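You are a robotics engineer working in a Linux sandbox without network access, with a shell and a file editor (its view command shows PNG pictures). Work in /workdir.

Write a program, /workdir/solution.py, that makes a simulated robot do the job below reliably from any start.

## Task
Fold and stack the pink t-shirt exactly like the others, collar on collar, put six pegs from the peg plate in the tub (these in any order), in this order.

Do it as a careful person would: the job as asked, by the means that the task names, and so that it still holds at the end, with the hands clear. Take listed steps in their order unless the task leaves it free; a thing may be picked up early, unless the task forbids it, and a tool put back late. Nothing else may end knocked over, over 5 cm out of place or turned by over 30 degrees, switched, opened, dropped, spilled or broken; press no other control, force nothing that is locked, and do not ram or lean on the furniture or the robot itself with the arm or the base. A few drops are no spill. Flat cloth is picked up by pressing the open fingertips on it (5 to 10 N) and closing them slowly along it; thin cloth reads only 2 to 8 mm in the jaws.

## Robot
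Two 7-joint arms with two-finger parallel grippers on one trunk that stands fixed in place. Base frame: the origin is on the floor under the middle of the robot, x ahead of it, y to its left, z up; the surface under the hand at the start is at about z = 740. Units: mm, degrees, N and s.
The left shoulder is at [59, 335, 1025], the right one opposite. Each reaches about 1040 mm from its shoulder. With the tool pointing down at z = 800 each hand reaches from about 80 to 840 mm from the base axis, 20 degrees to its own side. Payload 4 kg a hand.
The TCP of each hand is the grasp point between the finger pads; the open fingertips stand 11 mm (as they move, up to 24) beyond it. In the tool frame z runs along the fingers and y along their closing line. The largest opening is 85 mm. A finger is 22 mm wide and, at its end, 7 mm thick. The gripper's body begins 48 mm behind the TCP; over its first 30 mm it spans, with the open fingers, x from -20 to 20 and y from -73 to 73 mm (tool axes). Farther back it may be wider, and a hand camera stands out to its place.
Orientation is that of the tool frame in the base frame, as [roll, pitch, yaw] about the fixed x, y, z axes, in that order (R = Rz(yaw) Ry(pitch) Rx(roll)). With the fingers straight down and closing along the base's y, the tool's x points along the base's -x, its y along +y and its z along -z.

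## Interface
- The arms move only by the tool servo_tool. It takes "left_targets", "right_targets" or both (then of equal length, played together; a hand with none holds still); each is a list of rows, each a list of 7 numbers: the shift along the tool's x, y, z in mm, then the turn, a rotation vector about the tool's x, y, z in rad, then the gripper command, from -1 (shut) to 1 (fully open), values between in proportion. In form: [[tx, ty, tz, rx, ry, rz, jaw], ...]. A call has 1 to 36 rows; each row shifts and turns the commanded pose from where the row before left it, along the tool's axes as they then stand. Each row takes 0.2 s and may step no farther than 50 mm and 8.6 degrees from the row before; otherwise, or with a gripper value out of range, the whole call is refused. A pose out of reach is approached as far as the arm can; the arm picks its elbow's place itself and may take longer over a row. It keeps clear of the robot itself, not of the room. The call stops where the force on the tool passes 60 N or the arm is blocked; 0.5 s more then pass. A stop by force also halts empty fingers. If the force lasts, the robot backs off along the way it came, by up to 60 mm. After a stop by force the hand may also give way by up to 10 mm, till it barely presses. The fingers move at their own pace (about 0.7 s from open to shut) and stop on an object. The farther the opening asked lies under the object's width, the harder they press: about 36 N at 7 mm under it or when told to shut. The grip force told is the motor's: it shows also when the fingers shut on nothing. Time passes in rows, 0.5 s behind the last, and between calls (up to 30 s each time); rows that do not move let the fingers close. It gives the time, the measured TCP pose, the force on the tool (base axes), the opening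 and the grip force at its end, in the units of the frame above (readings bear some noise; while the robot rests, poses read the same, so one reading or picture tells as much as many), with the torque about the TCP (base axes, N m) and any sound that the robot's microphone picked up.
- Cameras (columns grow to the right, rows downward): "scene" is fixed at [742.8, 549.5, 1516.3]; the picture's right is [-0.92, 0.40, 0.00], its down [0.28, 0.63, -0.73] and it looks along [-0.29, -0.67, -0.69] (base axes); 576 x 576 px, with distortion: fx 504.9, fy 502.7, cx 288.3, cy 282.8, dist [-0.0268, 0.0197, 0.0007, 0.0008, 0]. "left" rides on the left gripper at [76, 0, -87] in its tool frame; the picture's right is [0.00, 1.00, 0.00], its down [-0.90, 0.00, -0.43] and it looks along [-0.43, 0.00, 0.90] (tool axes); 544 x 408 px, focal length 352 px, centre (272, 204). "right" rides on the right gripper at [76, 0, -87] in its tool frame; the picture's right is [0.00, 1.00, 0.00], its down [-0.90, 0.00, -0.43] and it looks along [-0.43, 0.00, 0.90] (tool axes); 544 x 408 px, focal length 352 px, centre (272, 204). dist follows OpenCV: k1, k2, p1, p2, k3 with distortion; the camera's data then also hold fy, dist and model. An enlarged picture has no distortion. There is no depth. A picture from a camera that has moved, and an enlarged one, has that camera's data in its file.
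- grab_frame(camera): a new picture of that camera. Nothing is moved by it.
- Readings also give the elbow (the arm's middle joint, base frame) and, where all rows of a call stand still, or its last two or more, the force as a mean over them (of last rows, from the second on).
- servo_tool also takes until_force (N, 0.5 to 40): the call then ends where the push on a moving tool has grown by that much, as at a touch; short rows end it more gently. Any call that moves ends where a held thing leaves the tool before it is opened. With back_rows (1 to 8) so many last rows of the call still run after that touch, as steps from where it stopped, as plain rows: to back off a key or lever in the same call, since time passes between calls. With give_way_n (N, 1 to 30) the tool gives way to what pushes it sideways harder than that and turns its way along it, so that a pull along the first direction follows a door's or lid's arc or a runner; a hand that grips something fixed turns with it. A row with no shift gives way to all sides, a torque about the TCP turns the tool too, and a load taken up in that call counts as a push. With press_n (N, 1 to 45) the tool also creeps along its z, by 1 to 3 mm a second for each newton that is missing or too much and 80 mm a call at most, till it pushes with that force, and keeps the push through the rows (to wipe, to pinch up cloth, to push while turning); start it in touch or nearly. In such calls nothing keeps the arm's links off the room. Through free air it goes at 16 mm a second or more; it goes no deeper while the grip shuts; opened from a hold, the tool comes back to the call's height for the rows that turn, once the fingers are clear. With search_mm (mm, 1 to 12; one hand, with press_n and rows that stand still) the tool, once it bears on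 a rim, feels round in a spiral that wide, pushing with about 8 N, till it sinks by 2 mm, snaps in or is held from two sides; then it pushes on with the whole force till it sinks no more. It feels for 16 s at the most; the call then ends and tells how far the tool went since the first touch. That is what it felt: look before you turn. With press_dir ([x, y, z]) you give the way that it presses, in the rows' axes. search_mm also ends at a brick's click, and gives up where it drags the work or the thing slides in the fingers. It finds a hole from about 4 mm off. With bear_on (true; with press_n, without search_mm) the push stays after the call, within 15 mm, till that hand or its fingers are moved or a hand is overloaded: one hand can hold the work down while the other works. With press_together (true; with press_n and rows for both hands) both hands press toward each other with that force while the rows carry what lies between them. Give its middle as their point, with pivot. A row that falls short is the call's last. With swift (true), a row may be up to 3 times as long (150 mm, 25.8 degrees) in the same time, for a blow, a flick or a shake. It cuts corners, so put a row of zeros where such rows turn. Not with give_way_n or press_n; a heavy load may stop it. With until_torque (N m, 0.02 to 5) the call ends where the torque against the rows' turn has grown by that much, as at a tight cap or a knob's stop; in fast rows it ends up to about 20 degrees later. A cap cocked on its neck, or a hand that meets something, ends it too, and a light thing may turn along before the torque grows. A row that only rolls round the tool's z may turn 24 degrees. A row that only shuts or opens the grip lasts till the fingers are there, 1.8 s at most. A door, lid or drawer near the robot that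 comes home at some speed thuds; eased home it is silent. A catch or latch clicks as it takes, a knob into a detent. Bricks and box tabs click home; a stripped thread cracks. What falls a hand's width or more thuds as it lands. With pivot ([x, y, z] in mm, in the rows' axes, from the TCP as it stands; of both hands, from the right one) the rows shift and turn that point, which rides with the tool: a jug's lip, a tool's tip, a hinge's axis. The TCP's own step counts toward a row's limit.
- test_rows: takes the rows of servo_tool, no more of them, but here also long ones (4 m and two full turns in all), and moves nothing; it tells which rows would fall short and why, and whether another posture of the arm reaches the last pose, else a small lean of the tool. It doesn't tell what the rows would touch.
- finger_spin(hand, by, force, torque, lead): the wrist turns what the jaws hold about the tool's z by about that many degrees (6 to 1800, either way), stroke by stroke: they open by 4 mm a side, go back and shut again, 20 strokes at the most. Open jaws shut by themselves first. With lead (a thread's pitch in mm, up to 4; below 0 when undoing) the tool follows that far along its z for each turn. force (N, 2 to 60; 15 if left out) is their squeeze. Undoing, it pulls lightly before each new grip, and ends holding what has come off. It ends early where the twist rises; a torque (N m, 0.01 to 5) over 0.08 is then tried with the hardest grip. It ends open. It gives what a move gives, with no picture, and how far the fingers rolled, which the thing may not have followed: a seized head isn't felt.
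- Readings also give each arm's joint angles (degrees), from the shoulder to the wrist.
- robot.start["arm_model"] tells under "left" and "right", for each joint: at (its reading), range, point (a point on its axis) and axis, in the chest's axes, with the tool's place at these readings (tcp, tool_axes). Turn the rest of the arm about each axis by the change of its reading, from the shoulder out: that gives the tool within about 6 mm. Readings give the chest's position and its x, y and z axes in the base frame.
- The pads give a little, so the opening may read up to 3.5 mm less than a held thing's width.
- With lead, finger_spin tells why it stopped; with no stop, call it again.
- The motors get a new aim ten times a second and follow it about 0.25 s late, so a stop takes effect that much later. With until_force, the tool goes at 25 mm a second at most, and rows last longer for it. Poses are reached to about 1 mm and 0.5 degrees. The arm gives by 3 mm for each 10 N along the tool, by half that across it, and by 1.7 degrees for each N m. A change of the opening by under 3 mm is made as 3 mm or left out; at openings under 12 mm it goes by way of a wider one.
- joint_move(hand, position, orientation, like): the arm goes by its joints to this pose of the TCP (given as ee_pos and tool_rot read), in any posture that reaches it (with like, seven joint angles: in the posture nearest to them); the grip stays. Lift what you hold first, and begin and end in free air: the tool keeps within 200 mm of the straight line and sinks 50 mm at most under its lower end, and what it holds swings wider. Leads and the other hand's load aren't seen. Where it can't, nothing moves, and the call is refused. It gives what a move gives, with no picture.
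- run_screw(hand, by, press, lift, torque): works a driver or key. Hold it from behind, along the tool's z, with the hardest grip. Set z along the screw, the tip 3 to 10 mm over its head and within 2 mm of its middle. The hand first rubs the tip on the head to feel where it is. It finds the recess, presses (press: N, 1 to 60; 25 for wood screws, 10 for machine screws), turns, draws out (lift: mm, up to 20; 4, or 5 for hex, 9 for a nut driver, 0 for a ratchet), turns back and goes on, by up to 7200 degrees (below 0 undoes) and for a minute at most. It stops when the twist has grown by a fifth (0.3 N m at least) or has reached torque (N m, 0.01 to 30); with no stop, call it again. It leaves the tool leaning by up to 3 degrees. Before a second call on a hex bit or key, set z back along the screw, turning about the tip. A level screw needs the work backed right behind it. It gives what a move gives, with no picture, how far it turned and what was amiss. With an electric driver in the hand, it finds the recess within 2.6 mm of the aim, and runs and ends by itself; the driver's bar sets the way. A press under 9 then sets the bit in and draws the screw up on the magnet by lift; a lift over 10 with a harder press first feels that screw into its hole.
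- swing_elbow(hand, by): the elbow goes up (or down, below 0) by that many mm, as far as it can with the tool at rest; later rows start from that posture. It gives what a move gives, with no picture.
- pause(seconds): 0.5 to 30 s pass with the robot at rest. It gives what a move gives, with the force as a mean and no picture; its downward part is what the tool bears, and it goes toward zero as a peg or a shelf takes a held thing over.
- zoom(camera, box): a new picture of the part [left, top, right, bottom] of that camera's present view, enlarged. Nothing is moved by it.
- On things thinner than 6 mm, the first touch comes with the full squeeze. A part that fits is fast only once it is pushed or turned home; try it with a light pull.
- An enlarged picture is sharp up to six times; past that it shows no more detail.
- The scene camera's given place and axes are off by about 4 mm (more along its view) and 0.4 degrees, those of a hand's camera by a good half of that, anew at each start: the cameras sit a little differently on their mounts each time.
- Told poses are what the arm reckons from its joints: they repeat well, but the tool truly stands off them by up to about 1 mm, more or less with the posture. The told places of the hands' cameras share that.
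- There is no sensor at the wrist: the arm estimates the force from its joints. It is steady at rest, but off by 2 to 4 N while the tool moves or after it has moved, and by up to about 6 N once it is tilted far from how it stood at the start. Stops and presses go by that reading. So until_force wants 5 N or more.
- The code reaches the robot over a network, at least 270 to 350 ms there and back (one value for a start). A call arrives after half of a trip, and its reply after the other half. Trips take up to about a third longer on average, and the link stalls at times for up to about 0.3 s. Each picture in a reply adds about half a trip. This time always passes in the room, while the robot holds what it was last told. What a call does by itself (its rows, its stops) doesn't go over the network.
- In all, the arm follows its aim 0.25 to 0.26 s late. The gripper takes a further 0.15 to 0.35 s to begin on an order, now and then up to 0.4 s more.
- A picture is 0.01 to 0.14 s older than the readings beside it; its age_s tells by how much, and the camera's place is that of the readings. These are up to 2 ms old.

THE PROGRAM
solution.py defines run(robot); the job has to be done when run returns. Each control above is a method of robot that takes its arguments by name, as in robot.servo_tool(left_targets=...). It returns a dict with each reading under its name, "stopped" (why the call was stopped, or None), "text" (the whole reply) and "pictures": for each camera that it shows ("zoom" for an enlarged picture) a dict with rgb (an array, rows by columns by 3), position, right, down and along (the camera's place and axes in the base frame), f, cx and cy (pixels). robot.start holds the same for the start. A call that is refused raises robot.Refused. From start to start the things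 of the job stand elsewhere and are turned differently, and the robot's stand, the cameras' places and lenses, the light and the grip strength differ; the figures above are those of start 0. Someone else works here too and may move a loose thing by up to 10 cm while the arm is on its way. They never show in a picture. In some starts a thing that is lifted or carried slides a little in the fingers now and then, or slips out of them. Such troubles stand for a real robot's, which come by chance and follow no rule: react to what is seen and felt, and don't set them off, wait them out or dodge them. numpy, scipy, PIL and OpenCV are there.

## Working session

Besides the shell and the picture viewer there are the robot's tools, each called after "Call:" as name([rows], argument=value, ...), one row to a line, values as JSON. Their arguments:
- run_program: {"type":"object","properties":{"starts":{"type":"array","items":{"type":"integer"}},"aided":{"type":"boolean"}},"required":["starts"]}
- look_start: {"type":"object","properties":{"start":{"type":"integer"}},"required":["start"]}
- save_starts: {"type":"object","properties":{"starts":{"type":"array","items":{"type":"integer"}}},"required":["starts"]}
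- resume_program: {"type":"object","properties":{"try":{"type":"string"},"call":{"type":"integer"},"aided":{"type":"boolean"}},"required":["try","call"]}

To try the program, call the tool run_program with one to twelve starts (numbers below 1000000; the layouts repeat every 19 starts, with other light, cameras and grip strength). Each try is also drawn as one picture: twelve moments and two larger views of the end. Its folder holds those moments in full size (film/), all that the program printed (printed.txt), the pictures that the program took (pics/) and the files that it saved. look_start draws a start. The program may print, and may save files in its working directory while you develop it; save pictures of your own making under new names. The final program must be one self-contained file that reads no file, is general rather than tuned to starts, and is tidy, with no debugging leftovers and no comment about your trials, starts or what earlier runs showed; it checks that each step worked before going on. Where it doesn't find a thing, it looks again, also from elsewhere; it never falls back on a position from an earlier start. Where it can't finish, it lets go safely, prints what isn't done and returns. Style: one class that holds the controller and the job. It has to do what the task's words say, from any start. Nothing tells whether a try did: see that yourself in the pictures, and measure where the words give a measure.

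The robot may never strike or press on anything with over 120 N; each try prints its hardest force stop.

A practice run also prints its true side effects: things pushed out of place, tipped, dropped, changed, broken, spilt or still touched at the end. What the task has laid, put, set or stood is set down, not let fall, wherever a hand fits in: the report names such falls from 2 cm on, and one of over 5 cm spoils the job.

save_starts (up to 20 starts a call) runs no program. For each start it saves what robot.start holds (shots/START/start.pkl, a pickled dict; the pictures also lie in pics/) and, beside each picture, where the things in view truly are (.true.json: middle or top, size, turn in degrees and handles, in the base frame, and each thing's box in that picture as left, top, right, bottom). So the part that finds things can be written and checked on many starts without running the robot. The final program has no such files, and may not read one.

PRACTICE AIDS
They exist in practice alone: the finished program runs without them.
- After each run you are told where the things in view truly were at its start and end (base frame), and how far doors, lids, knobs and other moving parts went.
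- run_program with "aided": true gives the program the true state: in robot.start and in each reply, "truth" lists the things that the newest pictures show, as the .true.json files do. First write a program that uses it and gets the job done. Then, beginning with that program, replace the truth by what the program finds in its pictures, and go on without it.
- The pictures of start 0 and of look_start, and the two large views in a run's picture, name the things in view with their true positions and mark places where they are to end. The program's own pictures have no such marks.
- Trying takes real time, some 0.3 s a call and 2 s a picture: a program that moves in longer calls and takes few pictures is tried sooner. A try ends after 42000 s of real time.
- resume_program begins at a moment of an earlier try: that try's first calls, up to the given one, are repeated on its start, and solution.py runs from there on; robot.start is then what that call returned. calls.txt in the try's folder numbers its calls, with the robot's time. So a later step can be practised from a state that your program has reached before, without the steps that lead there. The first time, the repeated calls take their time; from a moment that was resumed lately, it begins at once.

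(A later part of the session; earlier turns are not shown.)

View /workdir/tmp/tubs.png

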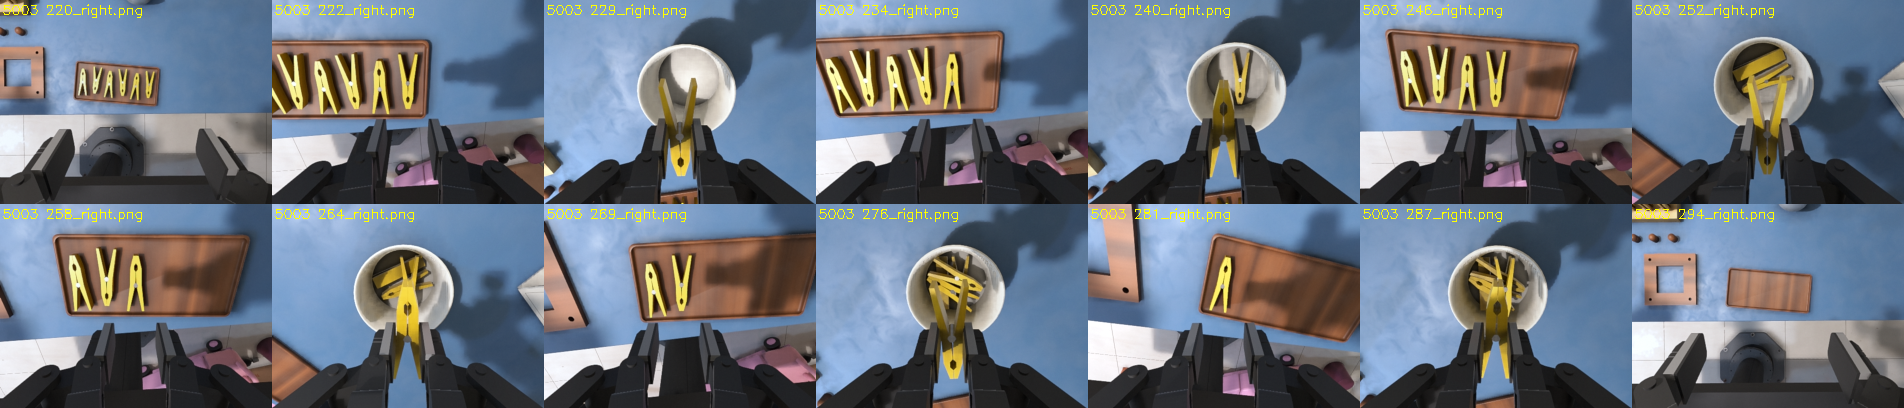

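Call:
run_program(starts=[4997,4999,5001,5002,5008,5010,5012,5014])

```text
start 4997: the program ran to its end; ended at 527 s after 211 calls; force stops 0; side effects: none; picture: runs/064_start4997/film.png
truly, at the start (base frame, mm): pink t-shirt middle [868.0, -22.0, 772.0], its own corners (two of the hem, then the upper outer ends) [[947.0, -19.0, 741.0], [875.0, -26.0, 741.0], [820.0, 77.0, 741.0], [922.0, -100.0, 741.0]], the middle of its top edge [784.0, 2.0, 745.0], 20% lying open; peg middle [449.0, 68.0, 752.0], turned -159.0 degrees; peg middle [443.0, 107.0, 752.0], turned 18.0 degrees; peg middle [497.0, -36.0, 752.0], turned 21.0 degrees; peg middle [476.0, -3.0, 752.0], turned -161.0 degrees; peg middle [470.0, 36.0, 752.0], turned 25.0 degrees; peg middle [422.0, 139.0, 752.0], turned -156.0 degrees; grooved post middle [600.0, 315.0, 829.0], turned -90.0 degrees; grooved post middle [600.0, 365.0, 829.0], turned -90.0 degrees; grooved post middle [600.0, 415.0, 829.0], turned -90.0 degrees; corner knob middle [520.0, 310.0, 752.0], turned -90.0 degrees; corner knob middle [520.0, 365.0, 752.0], turned -90.0 degrees; top frame middle [400.0, 320.0, 745.0], turned -90.0 degrees; corner knob middle [520.0, 420.0, 752.0], turned -90.0 degrees; peg plate middle [460.0, 52.0, 745.0], turned -159.0 degrees; tub middle [640.0, 22.0, 778.0], turned -6.0 degrees
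truly, at the end (base frame, mm): pink t-shirt middle [473.0, -751.0, 802.0], its own corners (two of the hem, then the upper outer ends) [[535.0, -641.0, 793.0], [542.0, -737.0, 799.0], [484.0, -708.0, 818.0], [509.0, -749.0, 802.0]], the middle of its top edge [582.0, -700.0, 787.0], 27% lying open; peg middle [629.0, 10.0, 752.0], turned -65.0 degrees; tub top [634.0, 12.0, 744.0], turned -9.0 degrees; peg middle [648.0, 24.0, 753.0], turned 127.0 degrees; peg middle [635.0, -6.0, 768.0], turned 5.0 degrees; peg middle [629.0, 13.0, 768.0], turned 178.0 degrees; peg middle [619.0, 3.0, 784.0], turned -64.0 degrees; peg middle [639.0, 16.0, 785.0], turned 114.0 degrees; peg plate middle [460.0, 52.0, 745.0], turned -159.0 degrees

start 4999: the program ran to its end; ended at 518 s after 209 calls; force stops 0; side effects: none; picture: runs/064_start4999/film.png
truly, at the start (base frame, mm): pink t-shirt middle [784.0, 12.0, 772.0], its own corners (two of the hem, then the upper outer ends) [[863.0, 18.0, 741.0], [791.0, 8.0, 741.0], [732.0, 109.0, 741.0], [841.0, -64.0, 741.0]], the middle of its top edge [700.0, 32.0, 745.0], 21% lying open; peg middle [317.0, -101.0, 752.0], turned -17.0 degrees; tub top [597.0, 16.0, 744.0], turned 7.0 degrees; peg middle [348.0, 10.0, 752.0], turned 164.0 degrees; peg middle [374.0, 81.0, 752.0], turned 160.0 degrees; peg middle [323.0, -62.0, 752.0], turned 157.0 degrees; peg middle [343.0, -29.0, 752.0], turned -20.0 degrees; peg middle [368.0, 43.0, 752.0], turned -22.0 degrees; grooved post middle [550.0, 315.0, 829.0], turned -90.0 degrees; grooved post middle [550.0, 365.0, 829.0], turned -90.0 degrees; tub middle [597.0, 16.0, 778.0], turned 7.0 degrees; corner knob middle [470.0, 310.0, 752.0], turned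 -90.0 degrees; peg plate middle [346.0, -10.0, 745.0], turned -20.0 degrees; top frame middle [350.0, 320.0, 745.0], turned -90.0 degrees; grooved post middle [550.0, 415.0, 829.0], turned -90.0 degrees; leaflet middle [819.0, -390.0, 873.0], turned -90.0 degrees
truly, at the end (base frame, mm): pink t-shirt middle [417.0, -637.0, 802.0], its own corners (two of the hem, then the upper outer ends) [[510.0, -644.0, 787.0], [465.0, -697.0, 792.0], [461.0, -618.0, 807.0], [460.0, -658.0, 796.0]], the middle of its top edge [528.0, -692.0, 787.0], 26% lying open; peg middle [589.0, 10.0, 752.0], turned -65.0 degrees; tub top [596.0, 16.0, 744.0], turned 9.0 degrees; peg middle [602.0, 23.0, 752.0], turned 115.0 degrees; peg middle [598.0, 4.0, 768.0], turned 4.0 degrees; peg middle [595.0, 26.0, 768.0], turned -171.0 degrees; peg middle [588.0, 9.0, 784.0], turned -66.0 degrees; peg middle [606.0, 20.0, 784.0], turned 112.0 degrees; peg plate middle [346.0, -10.0, 745.0], turned -20.0 degrees; folded blue t-shirt middle [430.0, -645.0, 775.0], turned -113.0 degrees

start 5001: the program ran to its end; ended at 1424 s after 531 calls; force stops 0; side effects: none; picture: runs/064_start5001/film.png
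truly, at the start (base frame, mm): pink t-shirt middle [737.0, 227.0, 772.0], its own corners (two of the hem, then the upper outer ends) [[816.0, 216.0, 741.0], [743.0, 222.0, 741.0], [708.0, 333.0, 741.0], [776.0, 140.0, 741.0]], the middle of its top edge [659.0, 265.0, 745.0], 21% lying open; peg middle [352.0, 322.0, 752.0], turned 167.0 degrees; peg middle [335.0, 248.0, 752.0], turned 171.0 degrees; peg middle [318.0, 174.0, 752.0], turned 164.0 degrees; peg middle [334.0, 209.0, 752.0], turned -13.0 degrees; peg middle [351.0, 283.0, 752.0], turned -15.0 degrees; peg middle [317.0, 135.0, 752.0], turned -10.0 degrees; grooved post middle [500.0, 615.0, 829.0], turned -90.0 degrees; grooved post middle [500.0, 565.0, 829.0], turned -90.0 degrees; grooved post middle [500.0, 665.0, 829.0], turned -90.0 degrees; corner knob middle [420.0, 615.0, 752.0], turned -90.0 degrees; corner knob middle [420.0, 560.0, 752.0], turned -90.0 degrees; corner knob middle [420.0, 670.0, 752.0], turned -90.0 degrees; top frame middle [300.0, 570.0, 745.0], turned -90.0 degrees; tub middle [537.0, 312.0, 778.0], turned -1.0 degrees; peg plate middle [335.0, 228.0, 745.0], turned -13.0 degrees
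truly, at the end (base frame, mm): pink t-shirt middle [357.0, -433.0, 799.0], its own corners (two of the hem, then the upper outer ends) [[465.0, -378.0, 791.0], [435.0, -472.0, 798.0], [359.0, -377.0, 809.0], [383.0, -477.0, 799.0]], the middle of its top edge [469.0, -420.0, 788.0], 27% lying open; peg middle [354.0, 329.0, 752.0], turned 163.0 degrees; peg middle [332.0, 256.0, 752.0], turned 167.0 degrees; peg middle [304.0, 183.0, 752.0], turned 158.0 degrees; peg middle [329.0, 217.0, 752.0], turned -16.0 degrees; peg middle [350.0, 290.0, 752.0], turned -18.0 degrees; peg middle [289.0, 162.0, 752.0], turned -37.0 degrees; peg plate middle [330.0, 240.0, 745.0], turned -17.0 degrees; tub middle [537.0, 312.0, 778.0], turned -1.0 degrees
Not done: putting the pegs in the tub (some still lie outside the tub)

start 5002: the program ran to its end; ended at 484 s after 202 calls; force stops 0; side effects: none; picture: runs/064_start5002/film.png
truly, at the start (base frame, mm): pink t-shirt middle [833.0, 338.0, 772.0], its own corners (two of the hem, then the upper outer ends) [[913.0, 337.0, 741.0], [840.0, 334.0, 741.0], [791.0, 440.0, 741.0], [883.0, 258.0, 741.0]], the middle of its top edge [751.0, 367.0, 745.0], 20% lying open; peg middle [414.0, 311.0, 752.0], turned -168.0 degrees; tub top [643.0, 406.0, 744.0], turned -13.0 degrees; peg middle [378.0, 459.0, 752.0], turned -163.0 degrees; peg middle [413.0, 350.0, 752.0], turned 18.0 degrees; peg middle [395.0, 424.0, 752.0], turned 11.0 degrees; peg middle [431.0, 276.0, 752.0], turned 14.0 degrees; peg middle [396.0, 385.0, 752.0], turned -166.0 degrees; grooved post middle [600.0, 665.0, 829.0], turned -90.0 degrees; peg plate middle [405.0, 367.0, 745.0], turned -166.0 degrees; grooved post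 middle [600.0, 715.0, 829.0], turned -90.0 degrees; tub middle [643.0, 406.0, 778.0], turned -13.0 degrees; corner knob middle [520.0, 660.0, 752.0], turned -90.0 degrees; top frame middle [400.0, 670.0, 745.0], turned -90.0 degrees; grooved post middle [600.0, 765.0, 829.0], turned -90.0 degrees; corner knob middle [520.0, 715.0, 752.0], turned -90.0 degrees
truly, at the end (base frame, mm): pink t-shirt middle [479.0, -392.0, 803.0], its own corners (two of the hem, then the upper outer ends) [[579.0, -405.0, 791.0], [535.0, -459.0, 793.0], [520.0, -352.0, 809.0], [511.0, -445.0, 810.0]], the middle of its top edge [585.0, -436.0, 787.0], 25% lying open; peg middle [640.0, 395.0, 752.0], turned -24.0 degrees; tub top [642.0, 405.0, 744.0], turned -13.0 degrees; peg middle [651.0, 422.0, 753.0], turned 155.0 degrees; peg middle [652.0, 392.0, 768.0], turned 36.0 degrees; peg middle [637.0, 403.0, 769.0], turned -147.0 degrees; peg middle [637.0, 389.0, 784.0], turned -27.0 degrees; peg middle [645.0, 414.0, 785.0], turned 149.0 degrees; folded blue t-shirt middle [497.0, -400.0, 775.0], turned -113.0 degrees; peg plate middle [405.0, 367.0, 745.0], turned -166.0 degrees; folded yellow t-shirt middle [506.0, -396.0, 754.0], turned -115.0 degrees; clothes tray middle [503.0, -398.0, 746.0], turned -114.0 degrees

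start 5008: the program ran to its end; ended at 592 s after 250 calls; force stops 0; side effects: none; picture: runs/064_start5008/film.png
truly, at the start (base frame, mm): pink t-shirt middle [843.0, -286.0, 772.0], its own corners (two of the hem, then the upper outer ends) [[919.0, -264.0, 741.0], [851.0, -288.0, 741.0], [772.0, -202.0, 741.0], [915.0, -349.0, 741.0]], the middle of its top edge [757.0, -284.0, 745.0], 20% lying open; peg middle [405.0, -319.0, 752.0], turned 13.0 degrees; tub top [636.0, -279.0, 744.0], turned -5.0 degrees; peg middle [391.0, -244.0, 752.0], turned 10.0 degrees; peg middle [362.0, -133.0, 752.0], turned -170.0 degrees; peg middle [376.0, -208.0, 752.0], turned -166.0 degrees; peg middle [390.0, -283.0, 752.0], turned -173.0 degrees; peg middle [377.0, -169.0, 752.0], turned 8.0 degrees; grooved post middle [600.0, 65.0, 829.0], turned -90.0 degrees; grooved post middle [600.0, 115.0, 829.0], turned -90.0 degrees; grooved post middle [600.0, 165.0, 829.0], turned -90.0 degrees; corner knob middle [520.0, 60.0, 752.0], turned -90.0 degrees; corner knob middle [520.0, 115.0, 752.0], turned -90.0 degrees; peg plate middle [384.0, -226.0, 745.0], turned 10.0 degrees; top frame middle [400.0, 70.0, 745.0], turned -90.0 degrees; tub middle [636.0, -279.0, 778.0], turned -5.0 degrees
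truly, at the end (base frame, mm): pink t-shirt middle [458.0, -904.0, 800.0], its own corners (two of the hem, then the upper outer ends) [[508.0, -823.0, 795.0], [557.0, -910.0, 791.0], [485.0, -862.0, 806.0], [506.0, -926.0, 802.0]], the middle of its top edge [561.0, -853.0, 787.0], 29% lying open; tub top [638.0, -283.0, 744.0], turned -2.0 degrees; peg middle [641.0, -275.0, 752.0], turned 153.0 degrees; peg middle [648.0, -293.0, 768.0], turned 41.0 degrees; peg middle [630.0, -278.0, 768.0], turned -136.0 degrees; peg middle [633.0, -292.0, 784.0], turned -29.0 degrees; peg middle [643.0, -271.0, 784.0], turned 147.0 degrees; grooved post middle [600.0, 165.0, 829.0], turned -90.0 degrees; grooved post middle [600.0, 115.0, 829.0], turned -90.0 degrees; peg plate middle [383.0, -226.0, 745.0], turned 10.0 degrees; corner knob middle [520.0, 170.0, 752.0], turned -90.0 degrees; grooved post middle [600.0, 65.0, 829.0], turned -90.0 degrees; corner knob middle [520.0, 115.0, 752.0], turned -90.0 degrees

start 5010: the program ran to its end; ended at 544 s after 211 calls; force stops 0; side effects: none; picture: runs/064_start5010/film.png
truly, at the start (base frame, mm): pink t-shirt middle [807.0, -11.0, 772.0], its own corners (two of the hem, then the upper outer ends) [[887.0, -12.0, 741.0], [814.0, -15.0, 741.0], [765.0, 91.0, 741.0], [857.0, -91.0, 741.0]], the middle of its top edge [725.0, 17.0, 745.0], 21% lying open; peg middle [386.0, 28.0, 752.0], turned 67.0 degrees; tub top [585.0, 1.0, 744.0], turned -5.0 degrees; peg middle [418.0, 5.0, 752.0], turned -116.0 degrees; peg middle [348.0, 36.0, 752.0], turned -109.0 degrees; peg middle [456.0, -2.0, 752.0], turned 70.0 degrees; peg middle [316.0, 58.0, 752.0], turned 65.0 degrees; peg middle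 [278.0, 66.0, 752.0], turned -113.0 degrees; grooved post middle [550.0, 315.0, 829.0], turned -90.0 degrees; grooved post middle [550.0, 365.0, 829.0], turned -90.0 degrees; corner knob middle [470.0, 310.0, 752.0], turned -90.0 degrees; peg plate middle [367.0, 32.0, 745.0], turned 67.0 degrees; top frame middle [350.0, 320.0, 745.0], turned -90.0 degrees; grooved post middle [550.0, 415.0, 829.0], turned -90.0 degrees; tub middle [585.0, 1.0, 778.0], turned -5.0 degrees; corner knob middle [470.0, 365.0, 752.0], turned -90.0 degrees
truly, at the end (base frame, mm): pink t-shirt middle [401.0, -706.0, 803.0], its own corners (two of the hem, then the upper outer ends) [[479.0, -622.0, 807.0], [482.0, -702.0, 796.0], [395.0, -679.0, 803.0], [442.0, -689.0, 821.0]], the middle of its top edge [502.0, -666.0, 790.0], 25% lying open; peg middle [593.0, -13.0, 752.0], turned -5.0 degrees; tub top [594.0, -7.0, 744.0], turned -6.0 degrees; peg middle [594.0, 12.0, 753.0], turned -179.0 degrees; peg middle [606.0, -12.0, 768.0], turned 56.0 degrees; peg middle [587.0, -11.0, 769.0], turned -124.0 degrees; peg middle [595.0, -21.0, 784.0], turned -7.0 degrees; peg middle [596.0, 0.0, 785.0], turned 177.0 degrees; grooved post middle [550.0, 415.0, 829.0], turned -90.0 degrees; grooved post middle [550.0, 365.0, 829.0], turned -90.0 degrees; grooved post middle [550.0, 315.0, 829.0], turned -90.0 degrees; peg plate middle [362.0, 34.0, 745.0], turned 67.0 degrees; corner knob middle [470.0, 420.0, 752.0], turned -90.0 degrees; corner knob middle [470.0, 365.0, 752.0], turned -90.0 degrees

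start 5012: the program ran to its end; ended at 514 s after 206 calls; force stops 0; side effects: none; picture: runs/064_start5012/film.png
truly, at the start (base frame, mm): pink t-shirt middle [903.0, 109.0, 772.0], its own corners (two of the hem, then the upper outer ends) [[981.0, 100.0, 741.0], [909.0, 104.0, 741.0], [870.0, 214.0, 741.0], [944.0, 24.0, 741.0]], the middle of its top edge [823.0, 144.0, 745.0], 21% lying open; peg middle [420.0, 173.0, 752.0], turned 41.0 degrees; peg middle [524.0, 62.0, 752.0], turned 46.0 degrees; peg middle [472.0, 117.0, 752.0], turned 43.0 degrees; peg middle [388.0, 195.0, 752.0], turned -137.0 degrees; peg middle [492.0, 84.0, 752.0], turned -140.0 degrees; peg middle [440.0, 139.0, 752.0], turned -133.0 degrees; grooved post middle [650.0, 415.0, 829.0], turned -90.0 degrees; top frame middle [450.0, 420.0, 745.0], turned -90.0 degrees; corner knob middle [570.0, 410.0, 752.0], turned -90.0 degrees; grooved post middle [650.0, 465.0, 829.0], turned -90.0 degrees; peg plate middle [456.0, 128.0, 745.0], turned 43.0 degrees; corner knob middle [570.0, 465.0, 752.0], turned -90.0 degrees; grooved post middle [650.0, 515.0, 829.0], turned -90.0 degrees; corner knob middle [570.0, 520.0, 752.0], turned -90.0 degrees; tub middle [690.0, 129.0, 778.0], turned -9.0 degrees
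truly, at the end (base frame, mm): pink t-shirt middle [485.0, -594.0, 801.0], its own corners (two of the hem, then the upper outer ends) [[581.0, -567.0, 791.0], [560.0, -612.0, 795.0], [492.0, -541.0, 809.0], [530.0, -636.0, 806.0]], the middle of its top edge [604.0, -590.0, 787.0], 27% lying open; peg middle [681.0, 113.0, 752.0], turned -51.0 degrees; tub top [686.0, 121.0, 744.0], turned -9.0 degrees; peg middle [699.0, 133.0, 753.0], turned 130.0 degrees; peg middle [690.0, 107.0, 768.0], turned 10.0 degrees; peg middle [686.0, 124.0, 769.0], turned -170.0 degrees; peg middle [676.0, 112.0, 784.0], turned -56.0 degrees; peg middle [692.0, 127.0, 785.0], turned 125.0 degrees; peg plate middle [456.0, 128.0, 745.0], turned 43.0 degrees; folded blue t-shirt middle [506.0, -589.0, 775.0], turned -86.0 degrees

start 5014: the program ran to its end; ended at 497 s after 205 calls; force stops 0; side effects: none; picture: runs/064_start5014/film.png
truly, at the start (base frame, mm): pink t-shirt middle [892.0, 7.0, 772.0], its own corners (two of the hem, then the upper outer ends) [[967.0, 33.0, 741.0], [899.0, 5.0, 741.0], [816.0, 87.0, 741.0], [966.0, -52.0, 741.0]], the middle of its top edge [805.0, 5.0, 745.0], 21% lying open; peg middle [496.0, -32.0, 752.0], turned 130.0 degrees; tub top [703.0, 63.0, 744.0], turned -1.0 degrees; peg middle [470.0, -61.0, 752.0], turned -54.0 degrees; peg middle [408.0, -105.0, 752.0], turned -51.0 degrees; peg middle [558.0, 12.0, 752.0], turned 126.0 degrees; peg middle [531.0, -16.0, 752.0], turned -56.0 degrees; peg middle [434.0, -77.0, 752.0], turned 123.0 degrees; grooved post middle [650.0, 315.0, 829.0], turned -90.0 degrees; grooved post middle [650.0, 365.0, 829.0], turned -90.0 degrees; corner knob middle [570.0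, 310.0, 752.0], turned -90.0 degrees; top frame middle [450.0, 320.0, 745.0], turned -90.0 degrees; tub middle [703.0, 63.0, 778.0], turned -1.0 degrees; corner knob middle [570.0, 365.0, 752.0], turned -90.0 degrees; peg plate middle [483.0, -47.0, 745.0], turned -54.0 degrees; grooved post middle [650.0, 415.0, 829.0], turned -90.0 degrees
truly, at the end (base frame, mm): pink t-shirt middle [535.0, -724.0, 801.0], its own corners (two of the hem, then the upper outer ends) [[595.0, -641.0, 791.0], [613.0, -717.0, 791.0], [533.0, -673.0, 806.0], [584.0, -726.0, 803.0]], the middle of its top edge [644.0, -674.0, 787.0], 28% lying open; peg middle [694.0, 52.0, 752.0], turned -58.0 degrees; tub top [697.0, 57.0, 744.0], turned -2.0 degrees; peg middle [712.0, 66.0, 753.0], turned 122.0 degrees; peg middle [701.0, 43.0, 768.0], turned 3.0 degrees; peg middle [699.0, 60.0, 769.0], turned -177.0 degrees; peg middle [689.0, 46.0, 784.0], turned -57.0 degrees; peg middle [703.0, 63.0, 786.0], turned 117.0 degrees; peg plate middle [482.0, -47.0, 745.0], turned -54.0 degrees; folded blue t-shirt middle [548.0, -719.0, 775.0], turned -64.0 degrees; folded yellow t-shirt middle [555.0, -713.0, 754.0], turned -67.0 degrees
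```

```bash
cd /workdir && cat runs/064_start5001/printed.txt | cut -c1-220 | tail -80; python3 tmp/seq7.py 064; python3 tmp/judge.py 064
```

```text
Not done: putting the pegs in the tub (some still lie outside the tub)
4997 ['flat', 'side', 'side', 'side', 'side', 'packet', 'packet', 'stack', 'stack']
4999 ['flat', 'side', 'side', 'side', 'side', 'packet', 'packet', 'stack', 'stack']
5001 ['flat', 'side', 'side', 'side', 'side', 'packet', 'packet', 'stack', 'stack']
5002 ['flat', 'side', 'side', 'side', 'side', 'packet', 'packet', 'stack', 'stack']
5008 ['flat', 'side', 'side', 'side', 'side', 'packet', 'packet', 'stack', 'stack', 'stack', 'stack']
5010 ['flat', 'side', 'side', 'side', 'side', 'packet', 'packet', 'stack', 'stack']
5012 ['flat', 'side', 'side', 'side', 'side', 'packet', 'packet', 'stack', 'stack']
5014 ['flat', 'side', 'side', 'side', 'side', 'packet', 'packet', 'stack', 'stack']
064_4997 packet [187. 204.] | length 236 width 197 | collar end 3 fold 4 sides 3 5 | collar 5 tab 8
064_4999 packet [188. 212.] | length 243 width 184 | collar end 6 fold 8 sides -7 2 | collar 4 tab 5
064_5001 packet [200. 212.] | length 234 width 206 | collar end -4 fold 9 sides 10 7 | collar 6 tab 15
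064_5002 packet [179. 217.] | length 234 width 185 | collar end -4 fold 9 sides -7 4 | collar 2 tab 6
064_5008 packet [193. 211.] | length 228 width 206 | collar end 6 fold -6 sides 9 9 | collar -3 tab 6
064_5010 packet [200. 211.] | length 222 width 203 | collar end -20 fold 13 sides 11 3 | collar -5 tab 12
064_5012 packet [187. 212.] | length 234 width 191 | collar end -3 fold 8 sides 2 -0 | collar 14 tab 5
064_5014 packet [193. 217.] | length 233 width 204 | collar end 9 fold -5 sides 6 9 | collar -2 tab 3
```

```bash
cd /workdir && cat src/e_pegs.py; tail -130 runs/064_start5001/calls.txt | cut -c1-200 | head -5
```

```text
    # ------------------------------------------------------------ pegs

    def see_tub(self):
        for _ in range(3):
            point = np.r_[self.search(find_tub, "the tub"), TUB_RIM]
            guess = find_tub(self.view(self.best_hand(point), point, 520))
            if guess is not None:
                return guess
            self.views.clear()
        raise Mishap("the tub was not found")

    @staticmethod
    def loose_pegs(pegs, tub):
        return [peg for peg in pegs if TUB_RADIUS + 8 < norm(peg[:2] - tub) < 520]

    def peg_pose(self, hand, peg, height, opening):
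        out = outward(hand, peg)
        az = out + wrap(peg[2] - out, 180)
        return self.pose(hand, np.r_[peg[:2], PEG_FOOT + height], az, opening, shun=(az - 90, az + 90))

    def check_peg(self, hand):
        if self.now[hand + "_opening"] < PEG_HELD:
            raise Miss("the peg is not in the fingers")

    def take_peg(self, hand, peg, tub):
        """Hovers over the peg till it lies still under the fingers, then grips it across its middle."""
        for _ in range(4):
            hover = self.peg_pose(hand, peg, 125, 31)
            self.move({hand: [shifted(self.aim[hand], (0, 0, max(0, hover[2] - self.aim[hand][2]))), hover]})
            seen = self.loose_pegs(find_pegs(self.picture(hand), peg[:2]), tub)
            if not seen:
                raise Miss("a peg is not where it was")
            nearest = min(seen, key=lambda other: norm(other[:2] - peg[:2]))
            peg, off = nearest, norm(nearest[:2] - peg[:2])
            if off < 14:
                break
        beside = [u for u, v in local(peg, np.array(seen)[:, :2]) if 10 < abs(u) < 34 and abs(v) < 45]
        aside = np.clip(sum(0.6 * (u - 34 * np.sign(u)) for u in beside), -6, 6)  # keeps a finger off a close neighbour
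        grip = self.peg_pose(hand, np.r_[place(peg, (aside, 0)), peg[2]], 4, 31)
        self.log("peg", peg, off)
        self.move({hand: shifted(grip, (0, 0, 26))})
        if not self.move({hand: grip}, 12, until_force=10) and self.tip(hand)[2] > PEG_FOOT + 10:
            self.move({hand: shifted(grip, (0, 0, 120))})
            raise Miss("the fingers landed on something beside a peg")
        self.move({hand: shifted(self.aim[hand], opening=PEG_GRIP)})
        self.move({hand: shifted(self.aim[hand], (0, 0, 125))}, 35)
        self.check_peg(hand)
        return peg

    def put_peg(self, hand, peg, tub, count):
        """Lowers the held peg into the tub, where pegs lie in crossed layers of two. Gives the tub's place."""
        layer, side = divmod(min(count, PEGS - 1), 2)
        width, tilt = self.now[hand + "_opening"], self.aim[hand][4:6] @ unit(self.aim[hand][3])
        az = outward(hand, tub) + (35 if layer % 2 else -35)
        height = 80
        for _ in range(6):
            self.move({hand: self.pose(hand, np.r_[tub, TUB_RIM + height], az, lean=tilt * unit(az))})
            self.check_peg(hand)
            seen = find_tub(self.picture(hand))
            if seen is not None and norm(seen - tub) < 20:
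                break
            tub, height = (tub, min(height + 150, 380)) if seen is None else (seen, height)
        else:
            self.move({hand: self.peg_pose(hand, peg, 125, PEG_GRIP)})
            raise Mishap("the tub was not found")
        tub = seen
        spot = tub + (20 * side - 10) * unit(az + 90)
        height = max(TUB_FLOOR + layer * PEG_HEIGHT + 5, TUB_RIM - 58)
        down = self.pose(hand, np.r_[spot, height], az, lean=tilt * unit(az))
        self.log("tub", tub, "layer", layer)
        self.move({hand: [shifted(down, (0, 0, TUB_RIM + 20 - height)), shifted(down, (0, 0, 28))]}, 35)
        self.move({hand: down}, 10, until_force=6)
        opened = shifted(self.aim[hand], opening=width + 7)
        self.move({hand: [opened, opened, (shifted(opened, (0, 0, 25)), 12), shifted(opened, (0, 0, 130))]})
        return tub

    def see_pegs(self, row, tub):
        """The hand for the pegs at a place, and the pegs that it sees there, in the order of their row."""
        hand = self.best_hand(np.r_[row, PEG_FOOT], np.r_[tub, TUB_FLOOR])
        pegs = self.loose_pegs(find_pegs(self.view(hand, np.r_[row, PEG_FOOT], 520), row), tub)
        self.log("pegs", len(pegs), hand)
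        return hand, sorted(pegs, key=lambda peg: peg[:2] @ unit(pegs[0][2] + 90))

    def do_pegs(self):
        """Goes on till six pegs are put in and none is seen lying outside the tub."""
        tub, row, count = self.see_tub(), None, 0
        for _ in range(PEGS + 4):
            if row is None:
                row = self.search(lambda picture: self.loose_pegs(find_pegs(picture), tub) or None, "a peg")[0][:2]
            hand, pegs = self.see_pegs(row, tub)
            pegs = [peg for peg in pegs if count < PEGS or norm(peg[:2] - row) < 200]
            if not pegs and count >= PEGS:
                return
            row = np.mean(pegs, 0)[:2] if pegs else None
            self.views.clear()
            with suppress(Miss):
                for peg in pegs:
                    tub = self.put_peg(hand, self.take_peg(hand, peg, tub), tub, count)
                    count += 1
        raise Mishap("some still lie outside the tub")

    # ------------------------------------------------------------ the job

    def run(self):
        """Takes the steps in their order, and stops at one that cannot be finished."""
        steps = {"folding and stacking the pink shirt": self.do_shirt, "putting the pegs in the tub": self.do_pegs}
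        for name in list(steps):
            try:
                steps[name]()
            except Exception as mishap:
                self.release()
                print(f"Not done: {', '.join(steps)} ({mishap})")
                return
            del steps[name]


def run(robot):
    Job(robot).run()
402 1166.2 s servo_tool
403 1167.4 s servo_tool
404 1171.5 s servo_tool
405 1171.9 s grab_frame
406 1174.0 s servo_tool
```

View /workdir/runs/064_start5001/film.png

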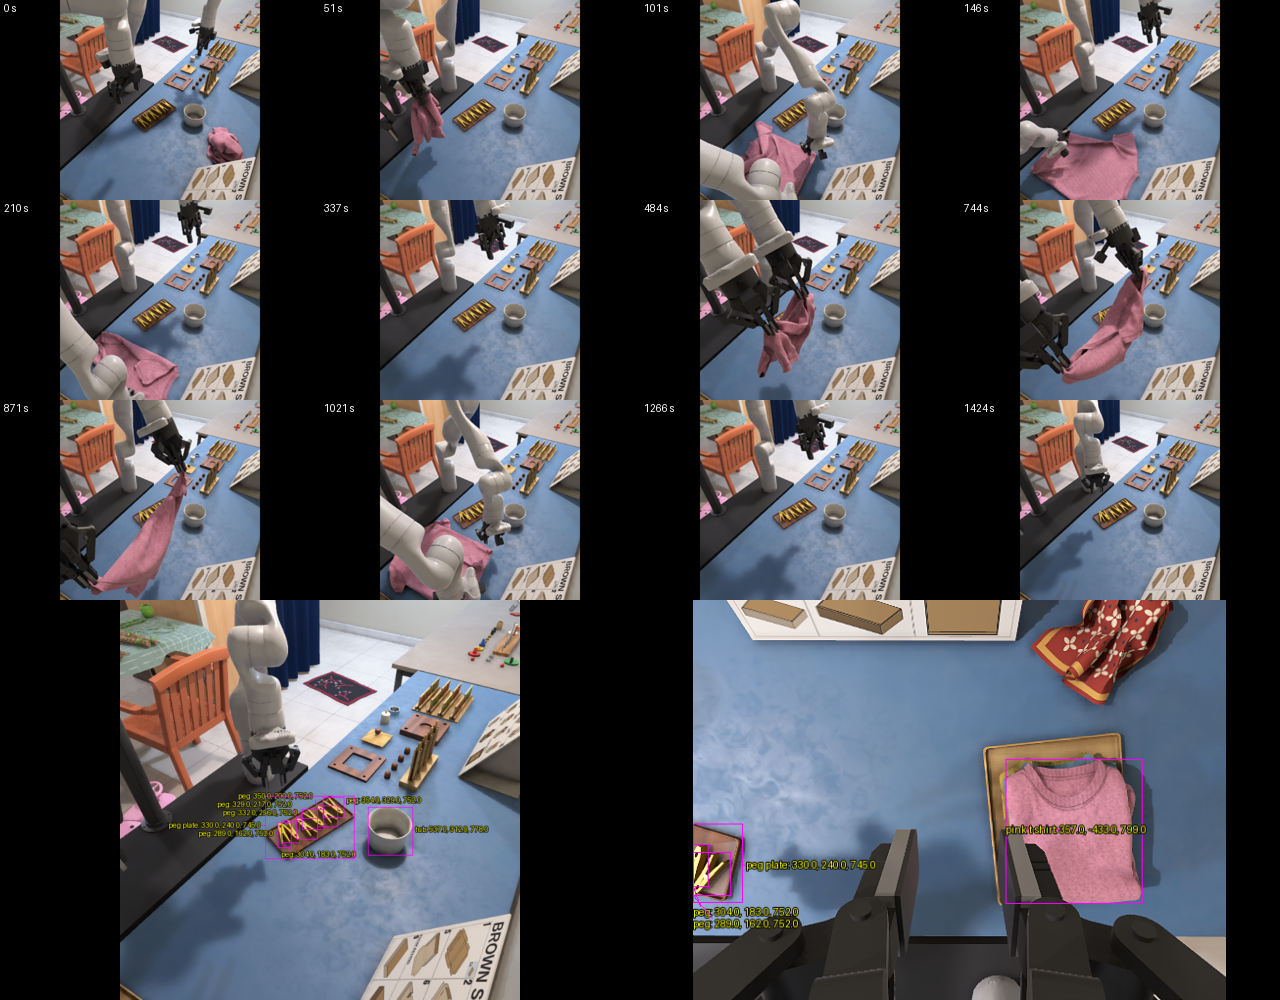

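View /workdir/tmp/v.png

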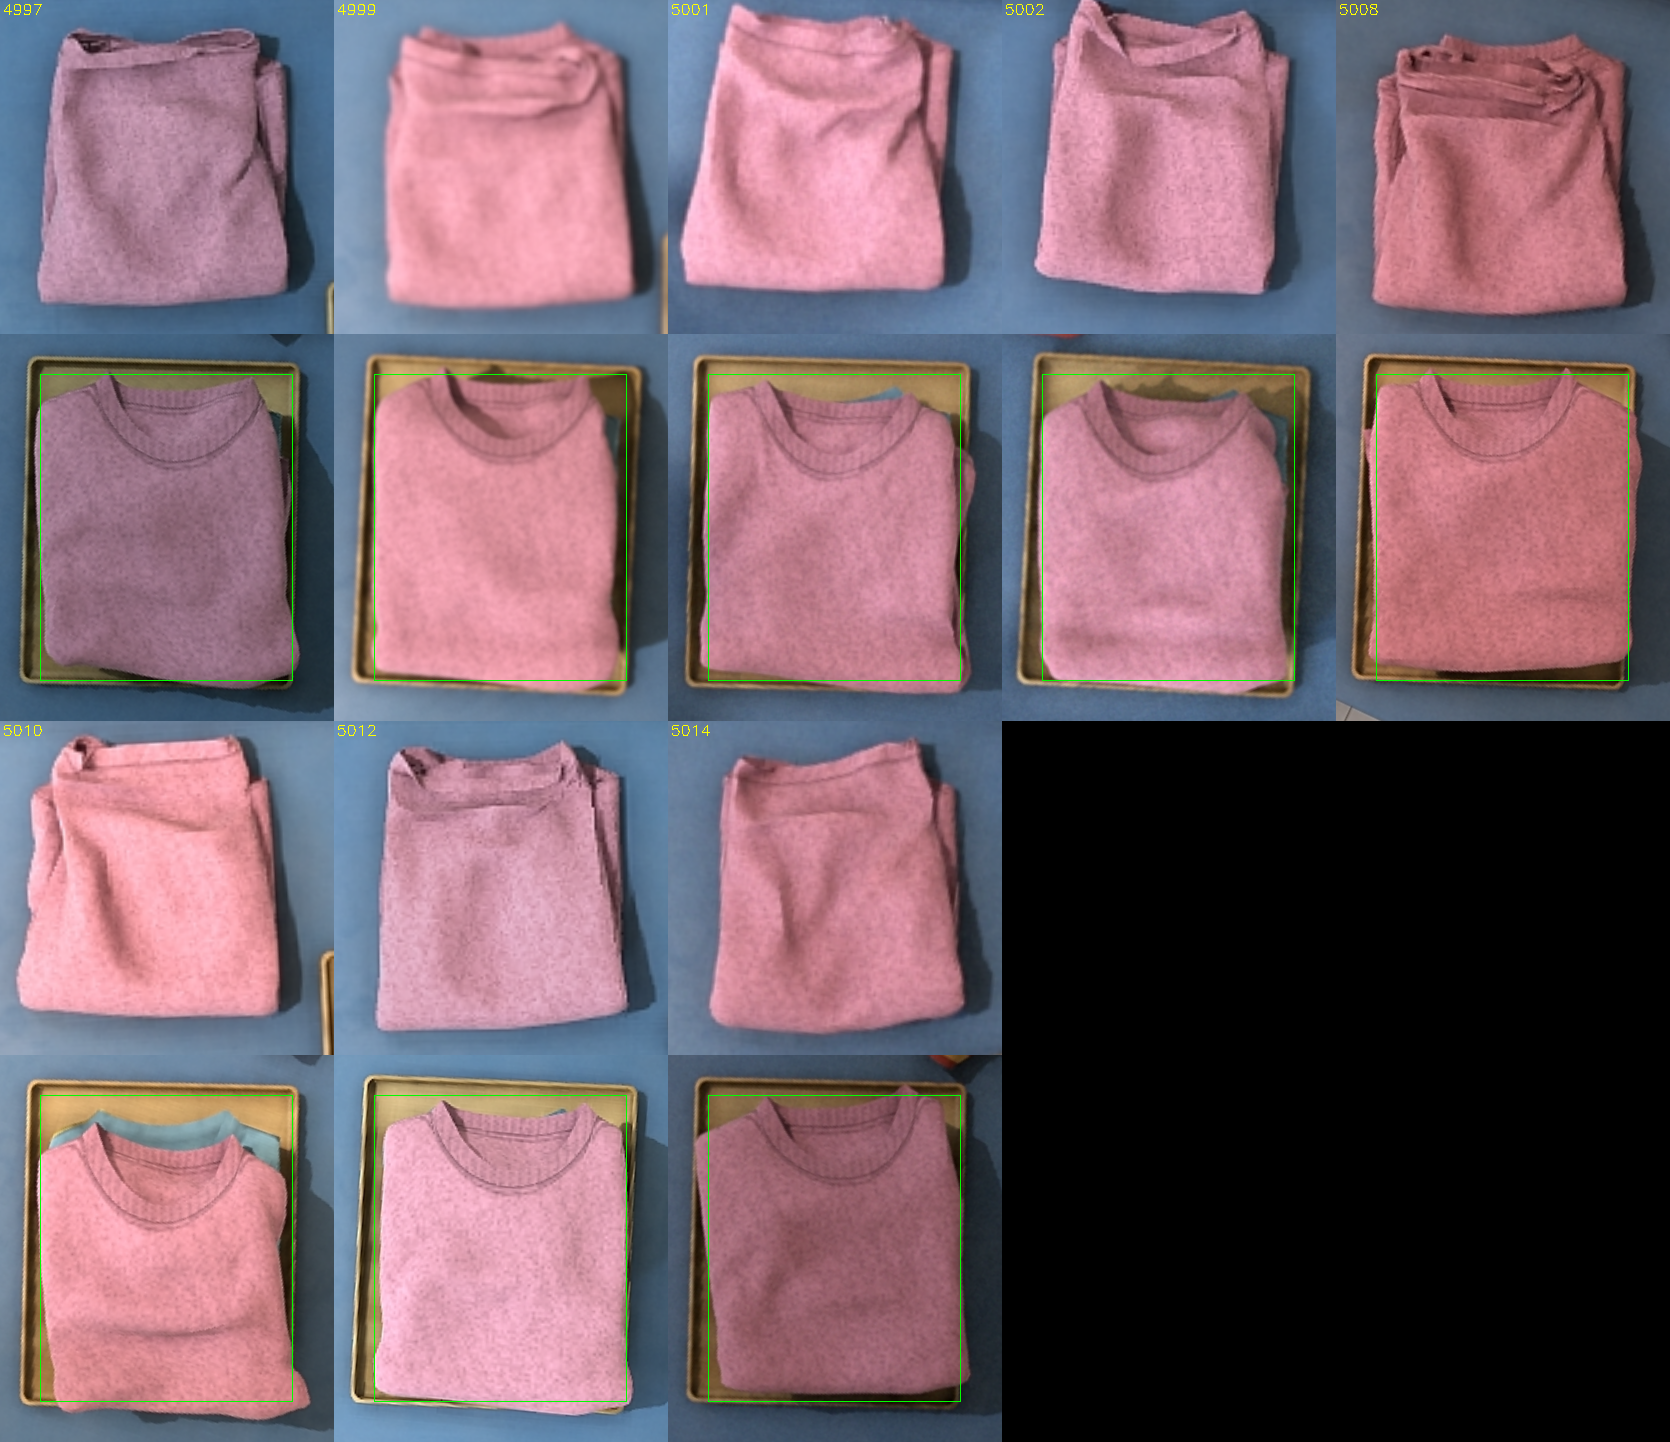

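```bash
cd /workdir && timeout 25 python3 -c "
import glob
from PIL import Image
fs=sorted(glob.glob('runs/064_start5001/pics/*.png'))
fs=[f for f in fs if 'scene' not in f][-6:]
print(fs)
im=Image.new('RGB',(544*3,408*2))
for i,f in enumerate(fs): im.paste(Image.open(f).convert('RGB').resize((544,408)),(544*(i%3),408*(i//3)))
im.save('tmp/p5001.png')
fs=[f for f in sorted(glob.glob('runs/064_start5008/pics/*.png')) if 'scene' not in f][-14:]
im=Image.new('RGB',(272*7,204*2))
for i,f in enumerate(fs): im.paste(Image.open(f).convert('RGB').resize((272,204)),(272*(i%7),204*(i//7)))
im.save('tmp/p5008.png')
"; tail -22 runs/064_start5001/calls.txt | cut -c1-120; cmp solution.py tmp/final_v10.py && echo same
```

```text
['runs/064_start5001/pics/568_left.png', 'runs/064_start5001/pics/570_left.png', 'runs/064_start5001/pics/576_left.png', 'runs/064_start5001/pics/579_left.png', 'runs/064_start5001/pics/585_left.png', 'runs/064_start5001/pics/587_left.png']
510 1391.7 s servo_tool
511 1392.0 s grab_frame
512 1393.5 s servo_tool
513 1395.3 s servo_tool
514 1396.7 s servo_tool
515 1397.7 s servo_tool
516 1400.4 s servo_tool
517 1400.7 s grab_frame
518 1403.7 s servo_tool
519 1404.0 s grab_frame
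520 1405.5 s servo_tool
521 1407.4 s servo_tool
522 1408.8 s servo_tool
523 1409.8 s servo_tool
524 1412.7 s servo_tool
525 1413.0 s grab_frame
526 1416.4 s servo_tool
527 1416.7 s grab_frame
528 1418.2 s servo_tool
529 1420.1 s servo_tool
530 1421.5 s servo_tool
531 1424.2 s servo_tool
same
```

View /workdir/tmp/p5001.png

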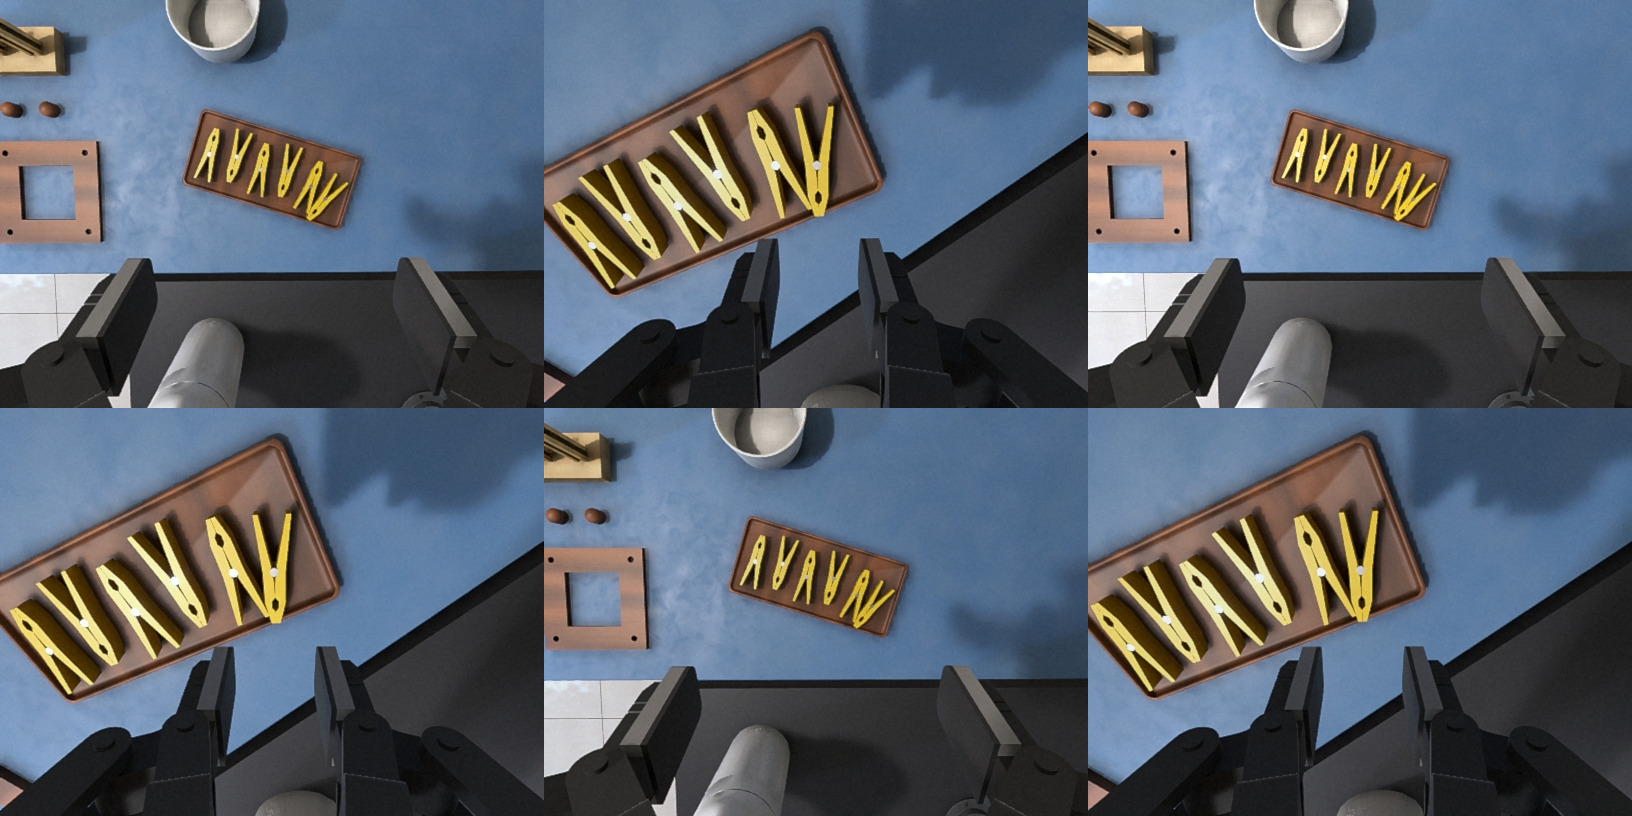

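View /workdir/tmp/p5008.png

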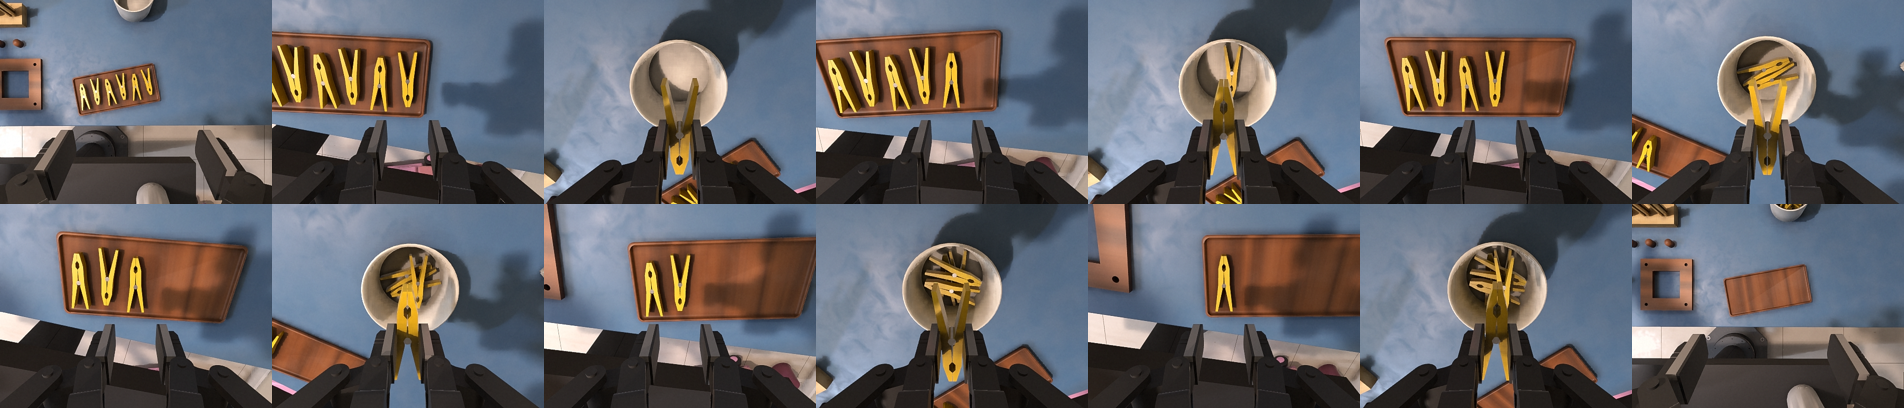

